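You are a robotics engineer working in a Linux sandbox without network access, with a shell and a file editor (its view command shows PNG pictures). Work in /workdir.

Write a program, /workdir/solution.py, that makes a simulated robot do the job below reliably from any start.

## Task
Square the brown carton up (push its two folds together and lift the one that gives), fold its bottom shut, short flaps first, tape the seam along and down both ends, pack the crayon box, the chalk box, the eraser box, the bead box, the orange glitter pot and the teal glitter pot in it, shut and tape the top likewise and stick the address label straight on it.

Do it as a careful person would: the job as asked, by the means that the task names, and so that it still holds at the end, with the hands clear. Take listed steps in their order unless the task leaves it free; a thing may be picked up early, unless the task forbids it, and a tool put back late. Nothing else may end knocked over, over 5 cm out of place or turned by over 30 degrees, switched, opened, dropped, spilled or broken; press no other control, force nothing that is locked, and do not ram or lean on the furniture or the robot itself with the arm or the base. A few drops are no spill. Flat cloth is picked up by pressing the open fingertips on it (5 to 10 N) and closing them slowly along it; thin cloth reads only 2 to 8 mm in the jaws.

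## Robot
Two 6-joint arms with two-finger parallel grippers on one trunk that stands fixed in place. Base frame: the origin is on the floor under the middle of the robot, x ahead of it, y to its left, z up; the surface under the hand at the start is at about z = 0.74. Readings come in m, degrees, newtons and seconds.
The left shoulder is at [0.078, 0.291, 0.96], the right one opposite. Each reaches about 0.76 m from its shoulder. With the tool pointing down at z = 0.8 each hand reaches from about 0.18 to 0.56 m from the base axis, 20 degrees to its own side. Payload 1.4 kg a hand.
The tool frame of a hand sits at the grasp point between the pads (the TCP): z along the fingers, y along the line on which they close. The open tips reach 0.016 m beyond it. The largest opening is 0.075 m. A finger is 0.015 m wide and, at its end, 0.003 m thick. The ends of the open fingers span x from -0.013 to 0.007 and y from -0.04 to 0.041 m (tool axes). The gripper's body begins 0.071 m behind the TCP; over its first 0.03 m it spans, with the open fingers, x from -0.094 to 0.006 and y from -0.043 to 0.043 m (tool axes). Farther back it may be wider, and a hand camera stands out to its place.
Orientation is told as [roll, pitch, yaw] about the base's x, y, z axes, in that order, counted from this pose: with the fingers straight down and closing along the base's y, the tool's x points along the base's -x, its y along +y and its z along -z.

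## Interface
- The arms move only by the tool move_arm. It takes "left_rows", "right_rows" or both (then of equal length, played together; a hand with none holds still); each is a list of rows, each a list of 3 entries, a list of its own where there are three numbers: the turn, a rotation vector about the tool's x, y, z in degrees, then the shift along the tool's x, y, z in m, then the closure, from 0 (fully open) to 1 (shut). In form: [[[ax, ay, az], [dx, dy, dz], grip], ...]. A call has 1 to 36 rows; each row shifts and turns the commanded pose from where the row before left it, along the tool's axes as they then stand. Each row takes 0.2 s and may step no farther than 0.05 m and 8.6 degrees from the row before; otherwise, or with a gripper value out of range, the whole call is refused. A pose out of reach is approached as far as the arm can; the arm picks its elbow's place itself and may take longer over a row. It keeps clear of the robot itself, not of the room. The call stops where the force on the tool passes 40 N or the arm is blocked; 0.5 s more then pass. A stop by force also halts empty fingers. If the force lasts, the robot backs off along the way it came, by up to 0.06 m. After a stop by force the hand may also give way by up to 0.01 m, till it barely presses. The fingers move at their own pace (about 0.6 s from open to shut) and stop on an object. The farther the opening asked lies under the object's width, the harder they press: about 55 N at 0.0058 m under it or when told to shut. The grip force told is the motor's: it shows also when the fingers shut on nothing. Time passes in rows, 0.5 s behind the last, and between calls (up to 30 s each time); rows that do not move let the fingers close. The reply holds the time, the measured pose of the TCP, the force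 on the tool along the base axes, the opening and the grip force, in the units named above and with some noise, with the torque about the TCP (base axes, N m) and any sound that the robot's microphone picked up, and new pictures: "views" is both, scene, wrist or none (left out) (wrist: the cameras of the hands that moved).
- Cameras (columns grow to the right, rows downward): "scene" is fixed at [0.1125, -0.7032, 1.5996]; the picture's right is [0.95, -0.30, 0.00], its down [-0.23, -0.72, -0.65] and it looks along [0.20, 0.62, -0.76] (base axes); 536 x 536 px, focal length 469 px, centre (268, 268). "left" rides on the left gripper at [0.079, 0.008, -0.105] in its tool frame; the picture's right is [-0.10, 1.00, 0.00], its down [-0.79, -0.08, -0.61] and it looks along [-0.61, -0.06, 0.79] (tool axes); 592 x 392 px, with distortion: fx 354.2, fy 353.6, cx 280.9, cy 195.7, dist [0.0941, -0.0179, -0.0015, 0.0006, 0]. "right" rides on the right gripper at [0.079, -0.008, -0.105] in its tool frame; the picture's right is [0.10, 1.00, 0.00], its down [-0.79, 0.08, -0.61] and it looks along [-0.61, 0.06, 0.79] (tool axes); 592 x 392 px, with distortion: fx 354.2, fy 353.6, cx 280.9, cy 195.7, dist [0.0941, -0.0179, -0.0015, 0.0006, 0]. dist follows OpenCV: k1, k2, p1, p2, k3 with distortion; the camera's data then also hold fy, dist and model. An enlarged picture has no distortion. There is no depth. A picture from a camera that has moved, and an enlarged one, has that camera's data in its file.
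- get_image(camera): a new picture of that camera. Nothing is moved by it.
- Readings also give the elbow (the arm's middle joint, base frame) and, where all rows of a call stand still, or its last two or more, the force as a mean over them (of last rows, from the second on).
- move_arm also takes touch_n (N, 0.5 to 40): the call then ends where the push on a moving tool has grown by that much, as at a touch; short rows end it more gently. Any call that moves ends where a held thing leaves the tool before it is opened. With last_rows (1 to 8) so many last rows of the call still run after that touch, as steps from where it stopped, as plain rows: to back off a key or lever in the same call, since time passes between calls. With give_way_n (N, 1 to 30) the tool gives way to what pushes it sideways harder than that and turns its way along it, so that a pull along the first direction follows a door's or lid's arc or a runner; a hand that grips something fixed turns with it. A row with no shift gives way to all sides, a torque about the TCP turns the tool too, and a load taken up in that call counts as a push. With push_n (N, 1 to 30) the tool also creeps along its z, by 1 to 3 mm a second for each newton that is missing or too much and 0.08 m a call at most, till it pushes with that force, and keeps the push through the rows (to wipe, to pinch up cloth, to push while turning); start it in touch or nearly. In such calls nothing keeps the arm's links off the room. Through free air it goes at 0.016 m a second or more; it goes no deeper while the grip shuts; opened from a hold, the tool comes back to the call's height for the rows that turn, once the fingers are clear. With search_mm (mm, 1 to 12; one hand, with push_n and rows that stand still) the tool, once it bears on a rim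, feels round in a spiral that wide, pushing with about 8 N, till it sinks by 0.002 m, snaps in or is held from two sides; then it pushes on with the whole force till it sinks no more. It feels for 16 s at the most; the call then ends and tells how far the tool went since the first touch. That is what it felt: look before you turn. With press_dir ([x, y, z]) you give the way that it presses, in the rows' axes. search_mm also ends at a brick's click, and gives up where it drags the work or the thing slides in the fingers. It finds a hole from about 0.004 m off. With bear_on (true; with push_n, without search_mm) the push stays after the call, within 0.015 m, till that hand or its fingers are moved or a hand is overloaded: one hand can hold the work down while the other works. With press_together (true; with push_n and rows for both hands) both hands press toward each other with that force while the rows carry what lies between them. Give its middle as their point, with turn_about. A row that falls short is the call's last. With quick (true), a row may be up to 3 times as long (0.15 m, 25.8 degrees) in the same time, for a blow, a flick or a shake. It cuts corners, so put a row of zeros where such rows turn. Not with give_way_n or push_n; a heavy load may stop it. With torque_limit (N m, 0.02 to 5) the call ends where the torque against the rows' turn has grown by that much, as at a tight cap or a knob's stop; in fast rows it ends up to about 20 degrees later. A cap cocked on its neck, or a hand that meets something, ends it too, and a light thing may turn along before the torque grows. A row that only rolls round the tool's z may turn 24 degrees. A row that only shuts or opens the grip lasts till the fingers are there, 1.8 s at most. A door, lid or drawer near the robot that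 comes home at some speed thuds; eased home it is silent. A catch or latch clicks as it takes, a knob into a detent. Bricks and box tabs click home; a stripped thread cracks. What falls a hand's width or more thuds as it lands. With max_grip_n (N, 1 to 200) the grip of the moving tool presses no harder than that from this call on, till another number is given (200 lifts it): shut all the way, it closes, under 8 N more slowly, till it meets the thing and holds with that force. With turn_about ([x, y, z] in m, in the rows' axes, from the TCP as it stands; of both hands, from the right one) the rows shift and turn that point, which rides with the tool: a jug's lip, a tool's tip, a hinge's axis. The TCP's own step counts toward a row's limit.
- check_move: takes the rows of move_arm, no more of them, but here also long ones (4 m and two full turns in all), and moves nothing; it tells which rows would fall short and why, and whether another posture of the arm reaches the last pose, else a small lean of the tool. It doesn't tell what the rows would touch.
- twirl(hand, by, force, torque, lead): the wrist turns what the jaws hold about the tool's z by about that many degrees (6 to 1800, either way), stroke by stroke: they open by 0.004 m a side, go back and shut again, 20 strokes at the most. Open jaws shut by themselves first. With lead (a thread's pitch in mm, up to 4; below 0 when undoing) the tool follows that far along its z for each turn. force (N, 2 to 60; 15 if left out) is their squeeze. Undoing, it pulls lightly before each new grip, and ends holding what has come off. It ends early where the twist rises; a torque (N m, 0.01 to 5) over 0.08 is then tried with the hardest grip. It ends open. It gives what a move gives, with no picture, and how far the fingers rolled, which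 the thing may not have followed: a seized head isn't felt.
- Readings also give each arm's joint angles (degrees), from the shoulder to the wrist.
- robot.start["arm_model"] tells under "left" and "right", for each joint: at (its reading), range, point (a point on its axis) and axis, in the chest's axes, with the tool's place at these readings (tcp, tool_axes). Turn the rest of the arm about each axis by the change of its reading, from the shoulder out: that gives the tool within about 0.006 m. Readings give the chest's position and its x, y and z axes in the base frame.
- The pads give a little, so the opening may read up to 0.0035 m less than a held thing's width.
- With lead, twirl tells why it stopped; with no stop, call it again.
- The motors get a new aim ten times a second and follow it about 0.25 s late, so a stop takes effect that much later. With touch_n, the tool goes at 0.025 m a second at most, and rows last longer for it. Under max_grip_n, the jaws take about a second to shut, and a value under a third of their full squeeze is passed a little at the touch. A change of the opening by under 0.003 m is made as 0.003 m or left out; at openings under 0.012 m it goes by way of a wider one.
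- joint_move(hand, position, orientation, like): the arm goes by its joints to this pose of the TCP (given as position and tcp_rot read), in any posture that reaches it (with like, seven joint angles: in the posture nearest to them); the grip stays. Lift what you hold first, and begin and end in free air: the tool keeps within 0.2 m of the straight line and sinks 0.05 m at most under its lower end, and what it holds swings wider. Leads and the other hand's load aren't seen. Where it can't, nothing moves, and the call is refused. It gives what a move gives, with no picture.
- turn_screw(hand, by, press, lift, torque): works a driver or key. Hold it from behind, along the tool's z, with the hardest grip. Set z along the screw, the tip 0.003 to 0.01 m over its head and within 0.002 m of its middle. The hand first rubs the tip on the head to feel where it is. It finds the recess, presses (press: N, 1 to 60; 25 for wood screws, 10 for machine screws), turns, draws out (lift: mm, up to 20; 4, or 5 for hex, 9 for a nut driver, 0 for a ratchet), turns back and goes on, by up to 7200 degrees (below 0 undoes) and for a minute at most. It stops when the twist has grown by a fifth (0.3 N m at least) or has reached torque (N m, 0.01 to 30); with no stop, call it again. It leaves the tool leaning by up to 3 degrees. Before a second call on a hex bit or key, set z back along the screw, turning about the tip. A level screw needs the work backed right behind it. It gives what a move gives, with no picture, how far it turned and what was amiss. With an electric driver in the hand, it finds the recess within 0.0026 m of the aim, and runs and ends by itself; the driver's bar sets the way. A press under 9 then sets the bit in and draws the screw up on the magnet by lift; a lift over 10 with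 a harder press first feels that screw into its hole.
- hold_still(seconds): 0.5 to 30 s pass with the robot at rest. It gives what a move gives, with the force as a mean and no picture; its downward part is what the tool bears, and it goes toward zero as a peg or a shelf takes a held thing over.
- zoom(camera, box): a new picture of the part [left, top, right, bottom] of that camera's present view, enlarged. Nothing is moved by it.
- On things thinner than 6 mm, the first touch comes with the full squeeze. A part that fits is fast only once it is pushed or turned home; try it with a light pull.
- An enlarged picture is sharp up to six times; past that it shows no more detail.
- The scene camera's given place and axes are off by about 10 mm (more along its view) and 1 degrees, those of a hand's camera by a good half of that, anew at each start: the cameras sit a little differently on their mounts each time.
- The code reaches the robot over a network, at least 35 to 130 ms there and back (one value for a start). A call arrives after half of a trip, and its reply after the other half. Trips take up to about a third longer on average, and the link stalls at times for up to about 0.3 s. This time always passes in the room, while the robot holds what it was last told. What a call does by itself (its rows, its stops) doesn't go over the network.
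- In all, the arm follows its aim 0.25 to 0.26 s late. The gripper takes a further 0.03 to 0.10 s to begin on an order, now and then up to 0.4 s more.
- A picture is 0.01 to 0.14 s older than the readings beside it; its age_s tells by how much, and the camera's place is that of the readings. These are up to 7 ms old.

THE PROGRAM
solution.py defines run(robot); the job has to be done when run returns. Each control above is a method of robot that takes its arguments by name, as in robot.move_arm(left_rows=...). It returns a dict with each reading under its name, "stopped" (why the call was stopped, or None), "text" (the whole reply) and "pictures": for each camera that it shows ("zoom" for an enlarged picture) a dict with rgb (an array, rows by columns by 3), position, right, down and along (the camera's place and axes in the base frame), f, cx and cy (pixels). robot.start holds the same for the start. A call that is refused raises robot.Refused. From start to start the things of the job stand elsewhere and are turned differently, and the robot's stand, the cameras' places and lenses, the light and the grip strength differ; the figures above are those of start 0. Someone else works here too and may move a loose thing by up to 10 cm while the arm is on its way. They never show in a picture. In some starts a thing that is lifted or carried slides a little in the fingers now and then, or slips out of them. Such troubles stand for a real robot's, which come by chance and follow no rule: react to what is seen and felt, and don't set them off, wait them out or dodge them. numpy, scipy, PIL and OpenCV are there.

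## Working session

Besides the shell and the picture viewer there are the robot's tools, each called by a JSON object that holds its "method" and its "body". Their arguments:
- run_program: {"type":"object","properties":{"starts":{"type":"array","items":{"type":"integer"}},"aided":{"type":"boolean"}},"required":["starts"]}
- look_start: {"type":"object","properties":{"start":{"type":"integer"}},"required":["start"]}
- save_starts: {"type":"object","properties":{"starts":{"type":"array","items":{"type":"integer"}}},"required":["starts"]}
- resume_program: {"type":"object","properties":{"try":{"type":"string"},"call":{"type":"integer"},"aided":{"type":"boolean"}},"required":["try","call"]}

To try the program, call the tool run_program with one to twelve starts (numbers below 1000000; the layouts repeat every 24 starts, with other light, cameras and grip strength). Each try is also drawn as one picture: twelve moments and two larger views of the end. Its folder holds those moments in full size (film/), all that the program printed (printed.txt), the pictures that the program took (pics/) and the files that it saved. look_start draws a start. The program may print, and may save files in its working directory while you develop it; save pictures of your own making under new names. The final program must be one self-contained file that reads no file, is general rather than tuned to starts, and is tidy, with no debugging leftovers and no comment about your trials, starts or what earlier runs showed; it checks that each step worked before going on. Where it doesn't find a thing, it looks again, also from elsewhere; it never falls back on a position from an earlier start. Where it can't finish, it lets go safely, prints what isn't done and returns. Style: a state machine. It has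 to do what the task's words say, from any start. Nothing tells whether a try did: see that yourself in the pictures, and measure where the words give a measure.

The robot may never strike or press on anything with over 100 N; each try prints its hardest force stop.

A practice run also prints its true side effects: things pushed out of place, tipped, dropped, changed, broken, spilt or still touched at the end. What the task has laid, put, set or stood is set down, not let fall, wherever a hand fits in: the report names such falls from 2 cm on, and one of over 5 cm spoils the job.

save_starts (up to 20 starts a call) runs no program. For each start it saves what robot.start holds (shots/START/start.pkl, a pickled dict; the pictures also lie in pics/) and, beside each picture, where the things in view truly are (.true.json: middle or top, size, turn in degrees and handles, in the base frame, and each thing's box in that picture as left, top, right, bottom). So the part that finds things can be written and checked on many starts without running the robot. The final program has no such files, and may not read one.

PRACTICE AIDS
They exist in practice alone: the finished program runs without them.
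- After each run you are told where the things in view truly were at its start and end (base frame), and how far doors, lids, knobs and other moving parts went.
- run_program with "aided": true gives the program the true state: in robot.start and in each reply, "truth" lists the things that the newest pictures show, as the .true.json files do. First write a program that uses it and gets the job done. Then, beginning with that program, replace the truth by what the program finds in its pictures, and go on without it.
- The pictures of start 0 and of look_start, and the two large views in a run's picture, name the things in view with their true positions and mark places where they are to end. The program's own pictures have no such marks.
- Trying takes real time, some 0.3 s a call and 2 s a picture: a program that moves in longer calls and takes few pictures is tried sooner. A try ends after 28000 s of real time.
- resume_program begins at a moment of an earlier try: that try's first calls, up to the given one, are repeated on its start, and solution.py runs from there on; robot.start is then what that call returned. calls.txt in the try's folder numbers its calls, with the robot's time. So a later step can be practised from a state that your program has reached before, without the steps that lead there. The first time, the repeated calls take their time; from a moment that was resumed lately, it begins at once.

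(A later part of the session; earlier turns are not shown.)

```bash
cd /workdir && cat dev/devlib.py | head -150; cat dev/s.sh; grep -a "work .* flat" runs/158_*/log.txt runs/157_*/log.txt | cut -c1-200
```

```text
# ======== development harness
import base64, pickle, time, traceback, zlib, inspect
np.set_printoptions(precision=3, suppress=True, linewidth=220)
LOG = open('log.txt', 'w')
TROUBLES = []
Arm.felt = property(lambda a: a.force_for(a.strain - a.bias_for(a.q, np.zeros(3))))
def log(*a):
    if a and isinstance(a[0], str) and a[0] == 'TROUBLE':
        TROUBLES.append(a); arms('trouble'); snap('trouble', None if 'carton' in SPY.job.body.things else vec(.45, 0, .8), .35)
    print(*a, file=LOG, flush=True)
def where(e):
    return '@' + '>'.join('%s:%d' % (f.name, f.lineno) for f in traceback.extract_tb(e.__traceback__)[1:]) if isinstance(e, Trouble) else traceback.format_exc()
RESUME = None
class Spy:
    def __init__(self, robot, calls=0):
        self._r = robot; self.start = robot.start; self.Refused = robot.Refused; self.calls = calls; self.truth = {}; self.clock = robot.start.get('clock', 0); self.job = None; self.verbose = False; self.last = robot.start
        self.note(robot.start)
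    def note(self, r):
        self.clock = r.get('clock', self.clock)
        for t in r.get('truth') or []:
            self.truth[t['name']] = dict(t, call=self.calls)
        if 'left_position' in r: self.last = r
    def __getattr__(self, name):
        f = getattr(self._r, name)
        def call(**k):
            r = f(**k); self.calls += 1; self.note(r)
            extra = [l for l in r['text'].split('\n') if name not in ('zoom', 'get_image') and not l.startswith(('left_', 'right_', 'chest', 'clock', 'left joints allow', 'right joints allow', 'truth', 'stops so far'))]
            if r['stopped'] or extra: log('  #%d t%.0f %s !!' % (self.calls, self.clock, name), r['stopped'] or '', ' ; '.join(extra)[:300])
            return r
        return call
SPY = None
def arms(tag='', hands=HANDS):
    b = SPY.job.body
    log('#%d t%.0f %s' % (SPY.calls, SPY.clock, tag), ' | '.join('%s %s e%s r%s f%s w%.0f F%.0f L%s' % (h[0], ints(1000 * b.arms[h].tip), ints(1000 * (b.arms[h].tip - b.arms[h].aimed @ TIP)), ints(rotvec(b.arms[h].pose.R @ b.arms[h].aimed.R.T)), ints(b.arms[h].felt), 1000*b.arms[h].width, norm(SPY.last[h+'_wrist_force']), ints(10*b.arms[h].lead[1:4])) for h in hands))
def ints(v):
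    return '(' + ','.join('%d' % round(x) for x in v) + ')'
def carton_truth():
    s = ''; T = SPY.truth
    for n, t in sorted(T.items(), key=lambda kv: kv[0].split()[::-1]):
        if n.startswith('brown carton') and 'now' in t and t['call'] >= SPY.calls - 1:
            w = n.split()[2:]; k = w[1][0]
            if k == 'w' or abs(t['now']) > 4: s += ' %s%s:%.0f' % (dict(back='K', front='F', left='L', right='R')[w[0]], k, t['now'])
    b = T.get('brown carton inside')
    return s + (' in %s %s' % (ints(1000 * vec(*b['top'])), b.get('yaw')) if b and b['call'] >= SPY.calls - 1 else '')
def keep(c, tag='', parts=(), points=()):
    im = np.clip(c.rgb, 0, 255).astype(np.uint8)[..., ::-1].copy()
    for part in parts: cv2.polylines(im, [cv2.convexHull(np.rint(16 * np.clip(c.project(part), -2000, 3000)).astype(np.int32))], True, (255, 0, 255), 1, cv2.LINE_AA, 4)
    cv2.imwrite('s%04d_%s.jpg' % (SPY.calls, str(tag).replace(' ', '_')), im, [1, 88])
def dump(cam, tag, **more):
    d = dict(rgb=cv2.imencode('.jpg', np.clip(cam.rgb, 0, 255).astype(np.uint8), [1, 96])[1], p=cam.pose.p, R=cam.pose.R, f=cam.f, c=cam.c, dist=cam.dist, call=SPY.calls, truth=SPY.truth,
             q={h: (a.q, a.errors, a.width) for h, a in SPY.job.body.arms.items()}, **{k: pack(v) for k, v in more.items()})
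    pickle.dump(d, open('d%04d_%s.pkl' % (SPY.calls, str(tag).replace(' ', '_')), 'wb'))
def true_place(name):
    t = SPY.truth.get({'gun': 'red tape gun', 'feeder': 'address label', 'card': 'leaflet'}.get(name, name))
    if not t or 'yaw' not in t: return None, ''
    P = level(*t['centre'][:2], TABLE, t['yaw'] + (90 if name in ('feeder', 'card') else 0))
    return (P @ level(-.0965, 0, 0, 0) if name == 'card' else P), ('' if t['call'] >= SPY.calls - 2 else ' old') + (' tilt %s' % t['tilt'] if t.get('tilt', 0) > 5 and name != 'card' else '')
def seen(name, fit, cameras, guess=None, doubt=None):
    if name == 'flat':
        return log('   #%d flat' % SPY.calls, ints(1000 * fit.p[:2]), round(fit.yaw, 1))
    q = 'o%.2f c%.2f s%.2f' % fit[1:]; F = fit.found
    if name == 'carton':
        log('   #%d carton' % SPY.calls, *(() if F is None else (ints(1000 * F.pose.p), round(F.pose.yaw), 'th%.0f' % F.corner, ints(F.upper))), q, '|', carton_truth())
        for k, c in enumerate(cameras): keep(c, SPY.job.state + str(k), [] if F is None else panel_corners(F)); dump(c, SPY.job.state + str(k), guess=guess, doubt={a: b for a, b in doubt.items() if a != 'board'}, found=F)
        return
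    if name == 'label':
        for c in cameras: keep(c, 'label_fit', [] if F is None else [brick((*-LABEL / 2, 0), (*LABEL / 2, 0), F)]); dump(c, 'label_fit', place=guess, found=F)
        return log('   #%d label' % SPY.calls, *(() if F is None else (ints(1000 * guess.local(F.p)), round(wrap(F.yaw - guess.yaw), 1))), q)
    T, note = true_place(name); e = ''
    if T is not None and F is not None: e = 'err %s %d%s' % (ints(1000 * (F.p - T.p)[:2]), 0 if 'pot' in name else round(wrap(F.yaw - T.yaw, 180 if name in GOODS else 360)), note)
    log('   #%d %s' % (SPY.calls, name), *(() if F is None else (ints(1000 * F.p[:2]), round(F.yaw))), q, e)
    if SPY.job.state not in ('survey', 'find_carton') or name == 'card':
        for k, c in enumerate(cameras):
            keep(c, '%s%d' % (name, k), [] if F is None else [p for l in layers_at(LOOKS[name], F) for p in l]); dump(c, '%s%d' % (name, k), found=F)
def snap(tag='', at=None, size=.26):
    job = SPY.job; C = job.body.things.get('carton')
    c = job.body.look(C.pose.p + .03 * Z if at is None else at, size); log('   #%d %s' % (SPY.calls, tag), true_pose(), carton_truth()); keep(c, tag); return c
def true_pose():
    F = true_frame(None)
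    return '' if F is None else 'T%s %d%s' % (ints(1000 * F.p), round(wrap(heading(F.R[:, 1]) - 90, 180)), '' if abs(F.R[2, 2]) > .998 else ' tilt%d' % round(np.degrees(np.arccos(abs(F.R[2, 2])))))
SNAPS = False
def dbg(t):
    if not SNAPS: return arms(t)
    b = SPY.job.body; C = b.things.get('carton'); c = b.look(C.pose.p + .03 * Z, .26); keep(c, t); F = true_frame(None)
    if F is not None and abs(F.R[2, 2]) > .9: G = level(*F.p, wrap(heading(F.R[:, 1]) - 90 + 38, 180) - 38)
    else: G = BASE
    log('#%d %s' % (SPY.calls, t), ' | '.join('%s %s e%s r%.0f f%s w%.0f' % (h[0], ints(1000 * G.local(a.tip)), ints(1000 * (a.tip - a.aimed @ TIP) @ G.R), norm(rotvec(a.pose.R @ a.aimed.R.T)), ints(a.felt @ G.R), 1000 * a.width) for h, a in b.arms.items() if norm(a.aimed.p - b.parks[h].p) > .03), true_pose(), carton_truth())
def fitlog(tag, guess, **doubt):
    c = SPY.job.body.look(guess.pose.p + .03 * Z, .26); f = locate_carton([c], guess, **{**dict(spread=.015, turn=8, shear=10, bend=(8, 15, 8, 8)), **doubt}); F = f.found
    log('   #%d %s' % (SPY.calls, tag), ints(1000 * F.pose.p), round(F.pose.yaw), 'th%.0f' % F.corner, ints(F.upper), 'o%.2f c%.2f s%.2f' % f[1:], '|', carton_truth()); keep(c, tag, panel_corners(F)); return F
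def tape_views(job, C):
    body = job.body; dump(body.look(C.pose.p + .04 * Z, .15), 'tape_top', carton=C)
    for h, x in (('left', -1), ('right', 1)):
        c = body.view(h, C.pose @ vec(x * .11, 0, .02), .22, C.pose.R @ vec(x, 0, .5)); keep(c, 'tape_' + h); dump(c, 'tape_' + h, carton=C); body.park(h)
def inside_view(job):
    C = job.carton
    for n in GOODS:
        t = SPY.truth.get(n)
        if t and PACK[n] not in job.todo and t['call'] >= SPY.calls - 1: log('      ', n, ints(1000 * C.pose.local(t['centre'])), round(wrap(t['yaw'] - C.pose.yaw, 180)), t.get('tilt'))
    if not set(PACK.values()) & set(job.todo):
        c = job.body.view('left', C.pose.p, .3); keep(c, 'inside'); dump(c, 'inside', carton=C)
def label_view(job, A, tag):
    F = A.label if tag == 'taken' else A.place if tag == 'laid' else label_place(job.carton)
    c = job.body.look(F.p, .15); keep(c, 'label_' + tag); dump(c, 'label_' + tag, place=F, hold=A.hold); t = SPY.truth.get('address label')
    if t and t['call'] == SPY.calls: log('    label', tag, ints(1000 * F.local(vec(*t['centre']))), 'yaw %.1f' % wrap(t['yaw'] + 90 - F.yaw, 180), 'tilt', t['tilt'])
def pack(o):
    if isinstance(o, tuple) and hasattr(o, '_fields'): return ('__nt__', type(o).__name__, [pack(v) for v in o])
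    if isinstance(o, dict): return {k: pack(v) for k, v in o.items()}
    if isinstance(o, list): return [pack(v) for v in o]
    if isinstance(o, tuple): return ('__t__', [pack(v) for v in o])
    if hasattr(o, '__dict__') and type(o).__name__ in globals(): return ('__o__', type(o).__name__, pack({k: v for k, v in o.__dict__.items() if k not in ('robot', 'left', 'right') and not (k == 'body' and type(o).__name__ != 'Job')}))
    return o
def checkpoint():
    job = SPY.job; job.body.scene.rgb = np.zeros(job.body.scene.rgb.shape, np.uint8)
    open('ck_%04d_%s.pkl' % (SPY.calls, job.state), 'wb').write(zlib.compress(pickle.dumps((SPY.calls, pack(job), SPY.truth))))
    log('== %s #%d t%.0f wall %.0f' % (job.state, SPY.calls, SPY.clock, time.time() - T0))
def unpack_state(o):
    if isinstance(o, dict): return {k: unpack_state(v) for k, v in o.items()}
    if isinstance(o, list): return [unpack_state(v) for v in o]
    if isinstance(o, tuple):
        if o[0] == '__nt__': return globals()[o[1]](*unpack_state(o[2]))
        if o[0] == '__t__': return tuple(unpack_state(o[1]))
        x = object.__new__(globals()[o[1]]); x.__dict__.update(unpack_state(o[2])); return x
    return o
def begin(robot):
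    global SPY, T0
    T0 = time.time()
    if RESUME:
        import os; clock = robot.start.get('clock')
        if clock is None: log('no clock', os.getcwd(), list(robot.start), robot.start['text'][:200]); m = re.search(r'clock: ([\d.]+)', robot.start['text']); clock = float(m.group(1)) if m else 0
        calls, packed, truth = pickle.loads(zlib.decompress(base64.b64decode(RESUME[min(RESUME, key=lambda t: abs(t - clock))])))
        SPY = Spy(robot, calls); job = unpack_state(packed); body = job.eyes.body = job.body; body.robot = SPY; body.heard = ''; SPY.truth = {**truth, **SPY.truth}
        body.left, body.right = body.arms['left'], body.arms['right']; job.visits = Counter(job.visits)
        for a in body.arms.values(): a.astray = getattr(a, 'astray', False)
        if not hasattr(body, 'parks'): body.parks = {h: body.parking(h) for h in HANDS}
        if not hasattr(job, 'labelling'): job.labelling = None
        if job.labelling: job.labelling.body = body
        for n, pl in job.eyes.places.items():
            if n == 'feeder': body.things[n] = outline_of(n, pl)
        if 'left_position' in robot.start: body.read(robot.start)
    else:
        SPY = Spy(robot); job = Job(SPY)
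    SPY.job = job
    return job
def drive(job, until=(), troubles=2):
    n0 = len(TROUBLES)
    seq = Counter()
    while job.state and job.state not in until and len(TROUBLES) - n0 <= troubles:
        key = (job.state, len(job.todo)); seq[key] += 1
#!/bin/bash
# dev/s.sh RUNNUMBER : states and troubles of all starts of a run
cd /workdir/runs; for d in $1_*; do echo "--- $d: $(grep '^== ' $d/log.txt | awk '{printf "%s%s ", $2, $3}' | sed 's/find_carton#0 calibrate#12 //')"; grep -h "TROUBLE\|^end\|Error\|tape seen" $d/log.txt | sed 's/(the readings are from//' | cut -c1-200; grep -h '!!' $d/log.txt | grep -v "heard: rip\|heard: snap" | cut -c1-130; done
runs/158_start265/log.txt:  work [ 0.47  -0.05   0.861] flat [ 0.504 -0.031  0.74 ] -26 -> [0.49 0.   0.74] -80
runs/158_start266/log.txt:  work [ 0.47  -0.05   0.861] flat [0.364 0.146 0.74 ] -61 -> [0.45 0.08 0.74] -80
runs/158_start267/log.txt:  work [ 0.47  -0.05   0.861] flat [0.454 0.112 0.74 ] -70 -> [0.454 0.112 0.74 ] -70
runs/158_start268/log.txt:  work [ 0.47  -0.05   0.861] flat [ 0.441 -0.041  0.74 ] -108 -> [ 0.441 -0.041  0.74 ] -108
runs/158_start272/log.txt:  work [ 0.47  -0.05   0.861] flat [0.51  0.052 0.74 ] -102 -> [0.51  0.052 0.74 ] -102
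runs/158_start273/log.txt:  work [ 0.47  -0.05   0.861] flat [0.441 0.1   0.74 ] -113 -> [0.45 0.08 0.74] -80
runs/158_start274/log.txt:  work [ 0.47  -0.05   0.861] flat [ 0.435 -0.105  0.74 ] -124 -> [0.45 0.   0.74] -100
runs/158_start275/log.txt:  work [ 0.47  -0.05   0.861] flat [ 0.494 -0.049  0.74 ] -91 -> [ 0.494 -0.049  0.74 ] -91
runs/158_start278/log.txt:  work [ 0.47  -0.05   0.861] flat [0.446 0.037 0.74 ] -97 -> [0.45 0.04 0.74] -90
runs/158_start281/log.txt:  work [ 0.47  -0.05   0.861] flat [0.49  0.073 0.74 ] -80 -> [0.49  0.073 0.74 ] -80
runs/158_start282/log.txt:  work [ 0.47  -0.05   0.861] flat [0.542 0.141 0.74 ] -8 -> [0.49 0.08 0.74] -80
runs/157_start240/log.txt:  work [ 0.44  -0.05   0.861] flat [ 0.402 -0.024  0.74 ] 15 -> [0.45 0.   0.74] -80
runs/157_start242/log.txt:  work [ 0.47  -0.05   0.861] flat [0.364 0.147 0.74 ] -61 -> [0.43 0.08 0.74] -80
runs/157_start245/log.txt:  work [ 0.47  -0.05   0.861] flat [0.44  0.081 0.74 ] -110 -> [0.45 0.08 0.74] -80
runs/157_start246/log.txt:  work [ 0.47  -0.05   0.861] flat [0.395 0.047 0.74 ] -90 -> [0.43 0.04 0.74] -80
runs/157_start247/log.txt:  work [ 0.47  -0.05   0.861] flat [0.516 0.04  0.74 ] -86 -> [0.516 0.04  0.74 ] -86
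runs/157_start252/log.txt:  work [ 0.47  -0.05   0.861] flat [0.395 0.127 0.74 ] -90 -> [0.45 0.08 0.74] -80
runs/157_start254/log.txt:  work [ 0.47  -0.05   0.861] flat [0.445 0.038 0.74 ] -97 -> [0.45 0.04 0.74] -90
runs/157_start255/log.txt:  work [ 0.47  -0.05   0.861] flat [0.508 0.027 0.74 ] -67 -> [0.49 0.04 0.74] -80
runs/157_start258/log.txt:  work [ 0.47  -0.05   0.861] flat [0.541 0.139 0.74 ] -8 -> [0.49 0.08 0.74] -80
runs/157_start260/log.txt:  work [ 0.47  -0.05   0.861] flat [0.442 0.105 0.74 ] -94 -> [0.45 0.08 0.74] -80
runs/157_start262/log.txt:  work [ 0.47  -0.05   0.861] flat [ 0.384 -0.045  0.74 ] -109 -> [0.43 0.   0.74] -100
runs/157_start263/log.txt:  work [ 0.47  -0.05   0.861] flat [0.365 0.053 0.74 ] -117 -> [0.45 0.04 0.74] -90
```

```bash
cd /workdir && cat > /tmp/e.py <<'EOF'
exec(open('dev/ed.py').read())
sub('h_job', '''def squaring_room(body, flat, work):
    squaring = Squaring(body, flat)
''', '''def squaring_room(body, flat, work):
    """The room for squaring the flat carton and standing it up: none where it lies askew or close to the robot."""
    if flat.p[0] < .42 or abs(wrap(flat.yaw + 90)) > 19:
        return 0.0
    squaring = Squaring(body, flat)
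''')
EOF
python3 /tmp/e.py
cat > dev/y6.py <<'EOF'
SNAPS = True
def experiment(job, body):
    full = Squaring.OPENING
    drive(job, ('square',), 6)
    Squaring.OPENING = full[:6]
    old = Squaring.retreat
    def retreat(self, hand):
        if hand == 'left': return [self.finger("left", self.fold(90) - x, z, lean) for x, z, lean in ((.03, .03, -44), (.06, .08, -38))]
        return [self.leading(90).shifted(self.flat.R @ vec(x, 0, z)) for x, z in ((.01, .03), (.06, .05), (.1, .06))]
    Squaring.retreat = retreat
    drive(job, ('stand_up',), 6)
    Squaring.OPENING = full; Squaring.retreat = old
    drive(job, ('crease',), 6)
EOF
bash dev/b.sh dev/y6.py; tail -12 dev/devlib.py
```

```text
def true_frame(guess):
    """The carton's true frame (z toward the bottom flaps) from the newest picture's truth."""
    T = {n[13:]: t for n, t in SPY.truth.items() if n.startswith('brown carton') and t['call'] == SPY.calls and 'centre' in t}
    walls = {'front': (-SHORT / 2 * Y, Y, .0465), 'back': (SHORT / 2 * Y, -Y, .0465), 'left': (-LONG / 2 * X, X, .0425), 'right': (LONG / 2 * X, -X, .0425)}
    a, b = [], []
    for n, t in T.items():
        w = n.split() or ['front', 'wall']; c, inw, h = walls[w[0]]
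        if w[1] != 'wall': c = c + (-1 if w[1] == 'top' else 1) * Z * (h + .0375 * cos(t['now'])) + inw * .0375 * sin(t['now'])
        a.append(c); b.append(t['centre'])
    if len(a) < 3: return None
    a, b = np.array(a), np.array(b); R, _ = Rotation.align_vectors(b - b.mean(0), a - a.mean(0)); R = R.as_matrix()
    return Pose(b.mean(0) - R @ a.mean(0), R)
```

{"method": "run_program", "body": {"starts": [288,301], "aided": true}}

```text
start 288: the program ran to its end; ended at 467 s after 275 calls; force stops 0; side effects: none; picture: runs/161_start288/film.png
truly, at the start (base frame, m): brown carton middle [0.328, -0.046, 0.742], turned 14.0 degrees; crayon box middle [0.272, 0.198, 0.75], turned -115.0 degrees; brown carton inside top [0.337, -0.084, 0.818], turned 14.0 degrees; chalk box middle [0.277, 0.436, 0.752], turned -82.0 degrees; eraser box middle [0.384, 0.414, 0.754], turned -60.0 degrees; bead box middle [0.553, 0.399, 0.755], turned 106.0 degrees; orange glitter pot middle [0.448, 0.275, 0.761], turned -117.0 degrees; teal glitter pot middle [0.443, 0.186, 0.761], turned -160.0 degrees; address label middle [0.406, -0.489, 0.815], turned -103.0 degrees; brown carton left wall middle [0.298, -0.053, 0.748], turned to 2.0 degrees (shut 90.0, open 0.0); brown carton left top flap middle [0.279, 0.024, 0.748], turned to 0.0 degrees (shut 90.0, open 0.0); brown carton front top flap middle [0.307, 0.036, 0.742], turned to 0.0 degrees (shut 90.0, open 0.0); brown carton left bottom flap middle [0.318, -0.13, 0.748], turned to 0.0 degrees (shut 90.0, open 0.0); brown carton front bottom flap middle [0.348, -0.127, 0.742], turned to 0.0 degrees (shut 90.0, open 0.0); brown carton back wall middle [0.473, -0.009, 0.751], turned to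 178.0 degrees (shut 90.0, open 0.0); brown carton back top flap middle [0.452, 0.073, 0.751], turned to 0.0 degrees (shut 90.0, open 0.0)
truly, at the end (base frame, m): brown carton middle [0.378, -0.093, 0.861], turned -36.0 degrees; crayon box middle [0.591, 0.256, 0.75], turned -34.0 degrees; brown carton inside top [0.423, -0.031, 0.901], turned -36.0 degrees; chalk box middle [0.277, 0.436, 0.752], turned -82.0 degrees; eraser box middle [0.384, 0.414, 0.754], turned -60.0 degrees; bead box middle [0.553, 0.399, 0.755], turned 106.0 degrees; orange glitter pot middle [0.45, 0.314, 0.761], turned -144.0 degrees; teal glitter pot middle [0.368, 0.298, 0.761], turned 174.0 degrees; address label middle [0.406, -0.489, 0.815], turned -103.0 degrees; brown carton right bottom flap middle [0.509, -0.091, 0.939], turned to 22.0 degrees (shut 90.0, open 0.0); brown carton front bottom flap middle [0.379, -0.093, 0.945], turned to 0.5 degrees (shut 90.0, open 0.0); brown carton back bottom flap middle [0.488, 0.016, 0.945], turned to -1.3 degrees (shut 90.0, open 0.0); brown carton back wall middle [0.487, 0.015, 0.861], turned to 99.7 degrees (shut 90.0, open 0.0); brown carton left bottom flap middle [0.346, 0.023, 0.941], turned to 0.0 degrees (shut 90.0, open 0.0); brown carton right top flap middle [0.519, -0.102, 0.782], turned to 0.0 degrees (shut 90.0, open 0.0); brown carton left wall middle [0.346, 0.023, 0.861], turned to 80.3 degrees (shut 90.0, open 0.0)
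truly, parts that move: brown carton left wall turns from 90 (shut) to 0 (open) degrees: 2 at the start, 2 to 116.5 on the way, 80.3 at the end; brown carton left top flap turns from 90 (shut) to 0 (open) degrees: 0 at the start, 0 to 1 on the way, 1 at the end; brown carton front top flap turns from 90 (shut) to 0 (open) degrees: 0 at the start, 0 to 1.2 on the way, 1.2 at the end; brown carton left bottom flap turns from 90 (shut) to 0 (open) degrees: 0 at the start, 0 to 0 on the way, 0 at the end; brown carton front bottom flap turns from 90 (shut) to 0 (open) degrees: 0 at the start, 0 to 0.5 on the way, 0.5 at the end; brown carton back wall turns from 90 (shut) to 0 (open) degrees: 178 at the start, 63.5 to 178 on the way, 99.7 at the end; brown carton back top flap turns from 90 (shut) to 0 (open) degrees: 0 at the start, 0 to 0.1 on the way, 0.1 at the end; brown carton right top flap turns from 90 (shut) to 0 (open) degrees: -0 at the start, -0 to -0 on the way, 0 at the end
state crease todo 11

start 301: the program ran to its end; ended at 588 s after 353 calls; force stops 0; side effects: none; picture: runs/161_start301/film.png
truly, at the start (base frame, m): brown carton middle [0.331, 0.075, 0.742], turned -94.0 degrees; crayon box middle [0.349, 0.303, 0.75], turned 105.0 degrees; brown carton inside top [0.291, 0.078, 0.818], turned -94.0 degrees; chalk box middle [0.313, 0.417, 0.752], turned -86.0 degrees; eraser box middle [0.564, 0.011, 0.754], turned -62.0 degrees; bead box middle [0.547, 0.367, 0.755], turned 167.0 degrees; orange glitter pot middle [0.501, 0.132, 0.761], turned 25.0 degrees; teal glitter pot middle [0.561, 0.277, 0.761], turned 93.0 degrees; address label middle [0.401, -0.456, 0.815], turned -65.0 degrees; brown carton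 back bottom flap middle [0.236, -0.068, 0.751], turned to 0.0 degrees (shut 90.0, open 0.0); brown carton back wall middle [0.319, -0.074, 0.751], turned to 178.0 degrees (shut 90.0, open 0.0); brown carton back top flap middle [0.403, -0.081, 0.751], turned to 0.0 degrees (shut 90.0, open 0.0); brown carton front bottom flap middle [0.247, 0.082, 0.742], turned to 0.0 degrees (shut 90.0, open 0.0); brown carton left bottom flap middle [0.253, 0.111, 0.748], turned to 0.0 degrees (shut 90.0, open 0.0); brown carton left wall middle [0.333, 0.105, 0.748], turned to 2.0 degrees (shut 90.0, open 0.0); brown carton front top flap middle [0.414, 0.069, 0.742], turned to 0.0 degrees (shut 90.0, open 0.0)
truly, at the end (base frame, m): brown carton middle [0.429, -0.1, 0.861], turned -34.0 degrees; crayon box middle [0.434, 0.341, 0.75], turned -175.0 degrees; brown carton inside top [0.472, -0.036, 0.901], turned -34.0 degrees; chalk box middle [0.313, 0.417, 0.752], turned -86.0 degrees; eraser box middle [0.601, 0.445, 0.754], turned 15.0 degrees; bead box middle [0.547, 0.367, 0.755], turned 167.0 degrees; orange glitter pot middle [0.291, 0.241, 0.761], turned -19.0 degrees; teal glitter pot middle [0.474, 0.44, 0.761], turned 22.0 degrees; address label middle [0.401, -0.456, 0.815], turned -65.0 degrees; brown carton right bottom flap middle [0.559, -0.094, 0.939], turned to 22.3 degrees (shut 90.0, open 0.0); brown carton front bottom flap middle [0.43, -0.099, 0.945], turned to 0.8 degrees (shut 90.0, open 0.0); brown carton back bottom flap middle [0.533, 0.014, 0.945], turned to -0.8 degrees (shut 90.0, open 0.0); brown carton right wall middle [0.569, -0.103, 0.861], turned to 81.5 degrees (shut 90.0, open 0.0); brown carton back wall middle [0.533, 0.014, 0.861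], turned to 98.5 degrees (shut 90.0, open 0.0); brown carton left bottom flap middle [0.393, 0.017, 0.941], turned to 0.0 degrees (shut 90.0, open 0.0); brown carton left wall middle [0.393, 0.017, 0.861], turned to 81.5 degrees (shut 90.0, open 0.0)
truly, parts that move: brown carton back bottom flap turns from 90 (shut) to 0 (open) degrees: 0 at the start, -3.7 to 0.2 on the way, -0.8 at the end; brown carton back wall turns from 90 (shut) to 0 (open) degrees: 178 at the start, 52.2 to 178 on the way, 98.5 at the end; brown carton back top flap turns from 90 (shut) to 0 (open) degrees: 0 at the start, 0 to 0.1 on the way, 0.1 at the end; brown carton front bottom flap turns from 90 (shut) to 0 (open) degrees: 0 at the start, 0 to 0.9 on the way, 0.8 at the end; brown carton left bottom flap turns from 90 (shut) to 0 (open) degrees: 0 at the start, 0 to 0 on the way, 0 at the end; brown carton left wall turns from 90 (shut) to 0 (open) degrees: 2 at the start, 2 to 127.8 on the way, 81.5 at the end; brown carton front top flap turns from 90 (shut) to 0 (open) degrees: 0 at the start, 0 to 0.4 on the way, 0.4 at the end; brown carton left top flap turns from 90 (shut) to 0 (open) degrees: 0 at the start, 0 to 1.5 on the way, 1.4 at the end
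state crease todo 11
```

```bash
cd /workdir; for s in 288 301; do echo "--- $s"; awk '/== place_flat/{p=1} p' runs/161_start$s/log.txt | grep -av "drag\|attitudes" | cut -c1-220; done; ls runs/161_start288 | grep jpg | tail -20
```

```text
--- 288
== place_flat #187 t270 wall 304
   #188 flat (402,-24) 14.4
  slide 13 of 13 (-80,90,12,80,-90,12) (26,40,50,53,59,69,68,64,63,64,67,70,66)
== place_flat #217 t325 wall 367
   #218 flat (430,-10) -76.4
== square #218 t325 wall 368
== square #218 t325 wall 368
   #221 flat (430,-10) -76.4
#226 t342 pressed 366.3 l (384,174,742) e(-2,5,1) r(1,1,1) f(6,-21,-6) w0 F20 L(13,-9,-10) | r (469,-183,748) e(-6,12,2) r(1,1,1) f(-4,13,2) w11 F17 L(-10,9,-10)
#227 t344 lifted 365.5 l (392,172,742) e(6,4,1) r(1,-1,0) f(5,-19,-4) w0 F19 L(13,-9,-10) | r (462,-185,770) e(-11,7,-2) r(2,2,1) f(-3,17,-4) w11 F17 L(-10,9,10)
#228 t345 lifted 364.3 l (392,172,742) e(6,4,1) r(1,-1,0) f(5,-19,-4) w0 F19 L(13,-9,-10) | r (461,-183,780) e(-12,7,-4) r(2,2,1) f(-3,17,-3) w11 F17 L(-10,1,10)
#229 t346 lifted 361.8 l (392,172,742) e(6,4,1) r(1,-1,0) f(5,-19,-4) w0 F18 L(13,-9,-10) | r (461,-179,796) e(-11,8,2) r(2,2,1) f(-3,16,-3) w11 F16 L(-10,-9,10)
#231 at 126 l (388,152,746) e(-4,7,-6) r3 f(2,-6,1) w0 | r (444,-68,896) e(0,2,-1) r0 f(0,3,-2) w0 T(420,40,822) 11 tilt90  Kw:92 Lw:88 Rw:88 in (380,37,822) -78.0
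#234 opened l (382,196,821) e(3,-3,1) r1 f(-1,3,1) w0 | r (469,-167,959) e(1,1,2) r0 f(-1,-1,1) w0 T(436,-44,759) -4 tilt84  Kw:152 Lw:28 Rw:28 in (380,21,818) -79.0
== stand_up #234 t354 wall 407
== stand_up #234 t354 wall 407
   #236 carton (431,-34,781) -79 th31 (-1,6,8,-2) o0.97 c1.91 s1.00 |  Kw:152 Lw:28 in (380,21,818) -79.0
== reopen #236 t358 wall 420
#244 fetched l (418,177,745) e(0,-4,2) r1 f(0,0,3) w0 | r (477,-159,818) e(-2,5,7) r1 f(-1,3,-4) w0 T(451,2,777) 0 tilt87  Kw:148 Lw:32 in (398,62,819) -79.0
#246 at 126 l (424,141,742) e(-2,7,-8) r2 f(2,-5,2) w0 | r (448,-19,854) e(-2,-19,-13) r4 f(0,7,-4) w0 T(431,72,824) 15 tilt89  Kw:64 Lw:116 Rw:116 in (397,37,834) -81.0
#249 reopened l (421,179,821) e(4,-4,1) r2 f(-1,0,-2) w0 | r (475,-158,961) e(-3,0,4) r0 f(-1,-1,1) w0 T(447,-27,794) 9 tilt90  Kw:128 Lw:52 Rw:52 in (400,18,818) -81.0
== stand_up #249 t392 wall 459
   #251 carton (445,-17,805) -81 th55 (0,0,10,-2) o0.98 c1.69 s1.00 |  Kw:128 Lw:52 in (400,18,818) -81.0
  stand (35, 0, -1, 30, np.float64(-0.023587599976265496)) 11
#255 pinched l (454,-35,940) e(-2,0,-7) r1 f(1,0,-1) w2 T(485,-17,845) 70 tilt58  Kb:-6 Kw:132 Lw:48 Rw:48 in (453,33,885) -81.0
#257 stood l (-3,72,82) e(5,-2,8) r1 f(0,0,0) w2 T(444,-65,862) -49  Kw:123 Lw:57 Rw:57 in (419,-31,901) -38.0
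== true_up #260 t427 wall 512
   #261 carton (449,-63,861) -38 th57 (-2,3,-1,1) o0.85 c1.45 s0.96 |  Kw:123 Lw:57 Rw:57 in (419,-31,901) -38.0
  hold right F (0.01, -28, 1) (16,22,22,21,19,22,25,22,19,28,10,24,32)
  hold left L (-0.05, 56, -1) (39,27,19,18,18,15,10,15,18,18,-3,18,15)
#269 both l (-15,64,105) e(1,1,2) r1 f(7,1,-5) w2 | r (98,10,85) e(-5,-4,-2) r1 f(1,1,2) w2 T(445,-62,862) -48  Kw:122 Lw:58 Rw:58 in (419,-28,902) -37.0
#271 squared l (-44,79,106) e(4,2,4) r1 f(1,-1,-1) w2 | r (105,-11,86) e(-4,-3,0) r1 f(1,1,-2) w2 T(437,-50,863) -38  Kw:89 Lw:91 Rw:91 in (437,-50,903) -38.0
#274 trued l (-39,74,133) e(1,3,-4) r1 f(-7,-1,4) w45 | r (78,-13,116) e(0,-1,-7) r1 f(-2,-3,5) w45 T(433,-39,861) -39  Rb:22 Kw:100 Lw:80 Rw:80 in (423,-31,901) -36.0
== crease #275 t467 wall 595
end #275 t467 wall 595 ['square the carton up', 'fold the bottom shut and tape it', 'pack the crayon box', 'pack the chalk box', 'pack the eraser box', 'pack the bead box', 'pack the orange glitter pot', 'pack the teal g
--- 301
== place_flat #240 t340 wall 385
   #241 flat (317,-1) -94.7
  slide 7 of 7 (-150,0,12,150,0,12) (21,38,55,72,88,105,122)
== place_flat #261 t381 wall 436
   #262 flat (412,-2) -94.0
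  slide 2 of 2 (-150,0,12,150,0,12) (114,122)
== place_flat #281 t418 wall 480
   #282 flat (429,2) -89.0
== square #282 t418 wall 481
== square #282 t418 wall 481
   #285 flat (429,2) -89.0
#289 t435 pressed 349.5 l (426,182,740) e(0,-4,-1) r(0,-1,0) f(0,-17,-2) w0 F16 L(4,9,-19) | r (429,-167,748) e(-3,18,4) r(3,0,1) f(0,15,-1) w13 F15 L(10,9,-10)
#290 t437 lifted 349.3 l (426,181,740) e(1,-5,-1) r(0,-1,0) f(0,-17,-2) w0 F15 L(4,9,-19) | r (428,-167,769) e(-5,17,-1) r(4,1,1) f(-1,15,-2) w13 F15 L(-10,-9,10)
#291 t438 lifted 349.3 l (427,181,740) e(1,-5,-1) r(0,-1,0) f(0,-17,-2) w0 F14 L(4,9,-19) | r (427,-166,780) e(-5,16,-1) r(4,1,0) f(-1,16,-2) w13 F15 L(-10,-9,10)
#292 t439 lifted 349.7 l (427,181,740) e(1,-5,-1) r(0,-1,0) f(0,-17,-1) w0 F16 L(4,9,-19) | r (427,-165,791) e(-5,14,-1) r(3,1,0) f(-1,16,-2) w13 F16 L(-10,-9,10)
#293 t440 lifted 344.9 l (427,180,740) e(1,-6,-1) r(0,-1,0) f(0,-17,-2) w0 F12 L(4,9,-19) | r (429,-158,804) e(-3,17,2) r(3,1,0) f(-1,15,-1) w13 F12 L(-10,-9,10)
#295 at 126 l (422,154,757) e(-4,-7,5) r2 f(1,-2,-1) w0 | r (425,-54,881) e(-6,4,-14) r2 f(0,2,1) w0 T(437,-15,752) 3 tilt90  Kw:178 Lw:2 Rw:2 in (394,45,818) -87.0
#298 opened l (422,217,815) e(-3,0,-5) r1 f(-1,1,1) w0 | r (430,-157,949) e(-2,0,-6) r1 f(0,-1,3) w0 T(437,-15,752) 3 tilt90  Kw:178 Lw:2 Rw:2 in (394,45,818) -87.0
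== stand_up #298 t448 wall 519
== stand_up #298 t448 wall 519
   #300 carton (428,-31,744) -88 th2 (-3,0,7,1) o0.97 c1.95 s1.00 |  Kw:178 Lw:2 in (394,45,818) -87.0
== place_flat #300 t452 wall 531
   #307 flat (429,-30) -87.2
== square #307 t465 wall 548
   #310 flat (429,-30) -87.2
#315 t485 pressed 363.2 l (424,155,740) e(5,1,-1) r(1,-1,0) f(1,-20,-2) w0 F19 L(16,-13,-10) | r (435,-208,745) e(-3,10,0) r(1,0,1) f(-1,19,-1) w14 F19 L(2,9,-17)
#316 t486 lifted 361.1 l (425,155,739) e(6,1,-2) r(1,-1,0) f(1,-20,-2) w0 F20 L(16,-13,-10) | r (432,-204,779) e(-6,12,8) r(4,1,1) f(0,21,-7) w14 F21 L(-10,-9,10)
#317 t487 lifted 358.4 l (425,155,739) e(6,1,-2) r(1,-1,0) f(1,-20,-2) w0 F20 L(16,-13,-10) | r (432,-199,793) e(-6,14,11) r(5,1,1) f(0,21,-8) w14 F21 L(-10,-9,10)
#319 at 126 l (417,104,749) e(-5,-3,-1) r1 f(1,-1,2) w0 | r (420,-22,869) e(-9,8,2) r2 f(2,4,-6) w0 T(430,41,811) 22 tilt89  Kw:52 Lw:128 Rw:128 in (392,-7,824) -88.0
#322 opened l (420,152,817) e(1,-3,-3) r2 f(-1,0,-2) w0 | r (434,-190,953) e(-2,0,-4) r1 f(-1,-1,3) w0 T(434,-40,804) 2 tilt90  Kw:118 Lw:62 Rw:62 in (393,-1,818) -88.0
== stand_up #322 t498 wall 594
   #324 carton (423,-38,811) -89 th64 (-1,2,8,-4) o0.98 c1.97 s1.00 |  Kw:118 Lw:62 in (393,-1,818) -88.0
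  stand (45, 0, -1, 30, np.float64(-0.05378808890965496)) 6
#329 pinched l (473,-18,978) e(-2,-1,6) r1 f(3,-1,-3) w2 T(503,-34,869) 77 tilt50  Kw:118 Lw:62 Rw:62 in (477,0,901) -88.0
#331 stood l (-35,61,88) e(1,-1,13) r2 f(2,0,-2) w2 T(476,-53,862) -46  Kw:114 Lw:66 Rw:66 in (455,-29,901) -38.0
== true_up #334 t536 wall 651
   #336 carton (469,-56,861) -37 th65 (-1,2,2,0) o0.94 c1.81 s1.00 |  in (456,-29,901) -37.0
  hold right F (0.0, -32, 1) (12,19,18,16,14,17,21,17,14,28,9,24,29)
  hold left L (-0.05, 56, -1) (38,23,19,18,18,15,10,15,18,18,4,18,14)
#347 both l (-34,59,103) e(-3,0,0) r0 f(6,1,-4) w2 | r (98,2,74) e(-2,-4,-12) r3 f(0,0,3) w2 T(478,-53,862) -45  Kw:116 Lw:64 Rw:64 in (456,-28,902) -36.0
#349 squared l (-59,68,103) e(4,0,5) r2 f(-1,0,0) w2 | r (97,-13,77) e(3,-7,-5) r1 f(-1,1,-1) w2 T(484,-51,867) -38  Kw:90 Lw:90 Rw:90 in (482,-52,906) -38.0
#352 trued l (-56,66,132) e(-1,2,-5) r1 f(-7,-1,4) w45 | r (62,-13,113) e(2,-1,-10) r1 f(-4,-5,6) w45 T(481,-43,861) -37  Rb:22 Kw:98 Lw:82 Rw:82 in (472,-36,901) -34.0
== crease #353 t588 wall 738
end #353 t588 wall 738 ['square the carton up', 'fold the bottom shut and tape it', 'pack the crayon box', 'pack the chalk box', 'pack the eraser box', 'pack the bead box', 'pack the orange glitter pot', 'pack the teal g
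s0108_gun0.jpg
s0112_crayon_box0.jpg
s0112_crayon_box1.jpg
s0138_orange_glitter_pot0.jpg
s0138_orange_glitter_pot1.jpg
s0166_teal_glitter_pot0.jpg
s0166_teal_glitter_pot1.jpg
s0231_at_126.jpg
s0234_opened.jpg
s0236_stand_up0.jpg
s0244_fetched.jpg
s0246_at_126.jpg
s0249_reopened.jpg
s0251_stand_up0.jpg
s0255_pinched.jpg
s0257_stood.jpg
s0261_true_up0.jpg
s0269_both.jpg
s0271_squared.jpg
s0274_trued.jpg
```

```bash
cd /workdir && python3 dev/strip.py && python3 dev/lint.py solution.py; wc -l solution.py; cp solution.py old/clean_162.py; rm -rf src_162; cp -r src src_162; df -h /workdir | tail -1
```

```text
LEFT 1476 the jaws (parts -1 to 0 of the way); only then do they shut."""
3382 lines; longest 149
unused local board_at_slit outer
undefined set()
3381 solution.py
/dev/vda        252G  4.5G   77G   6% /
```

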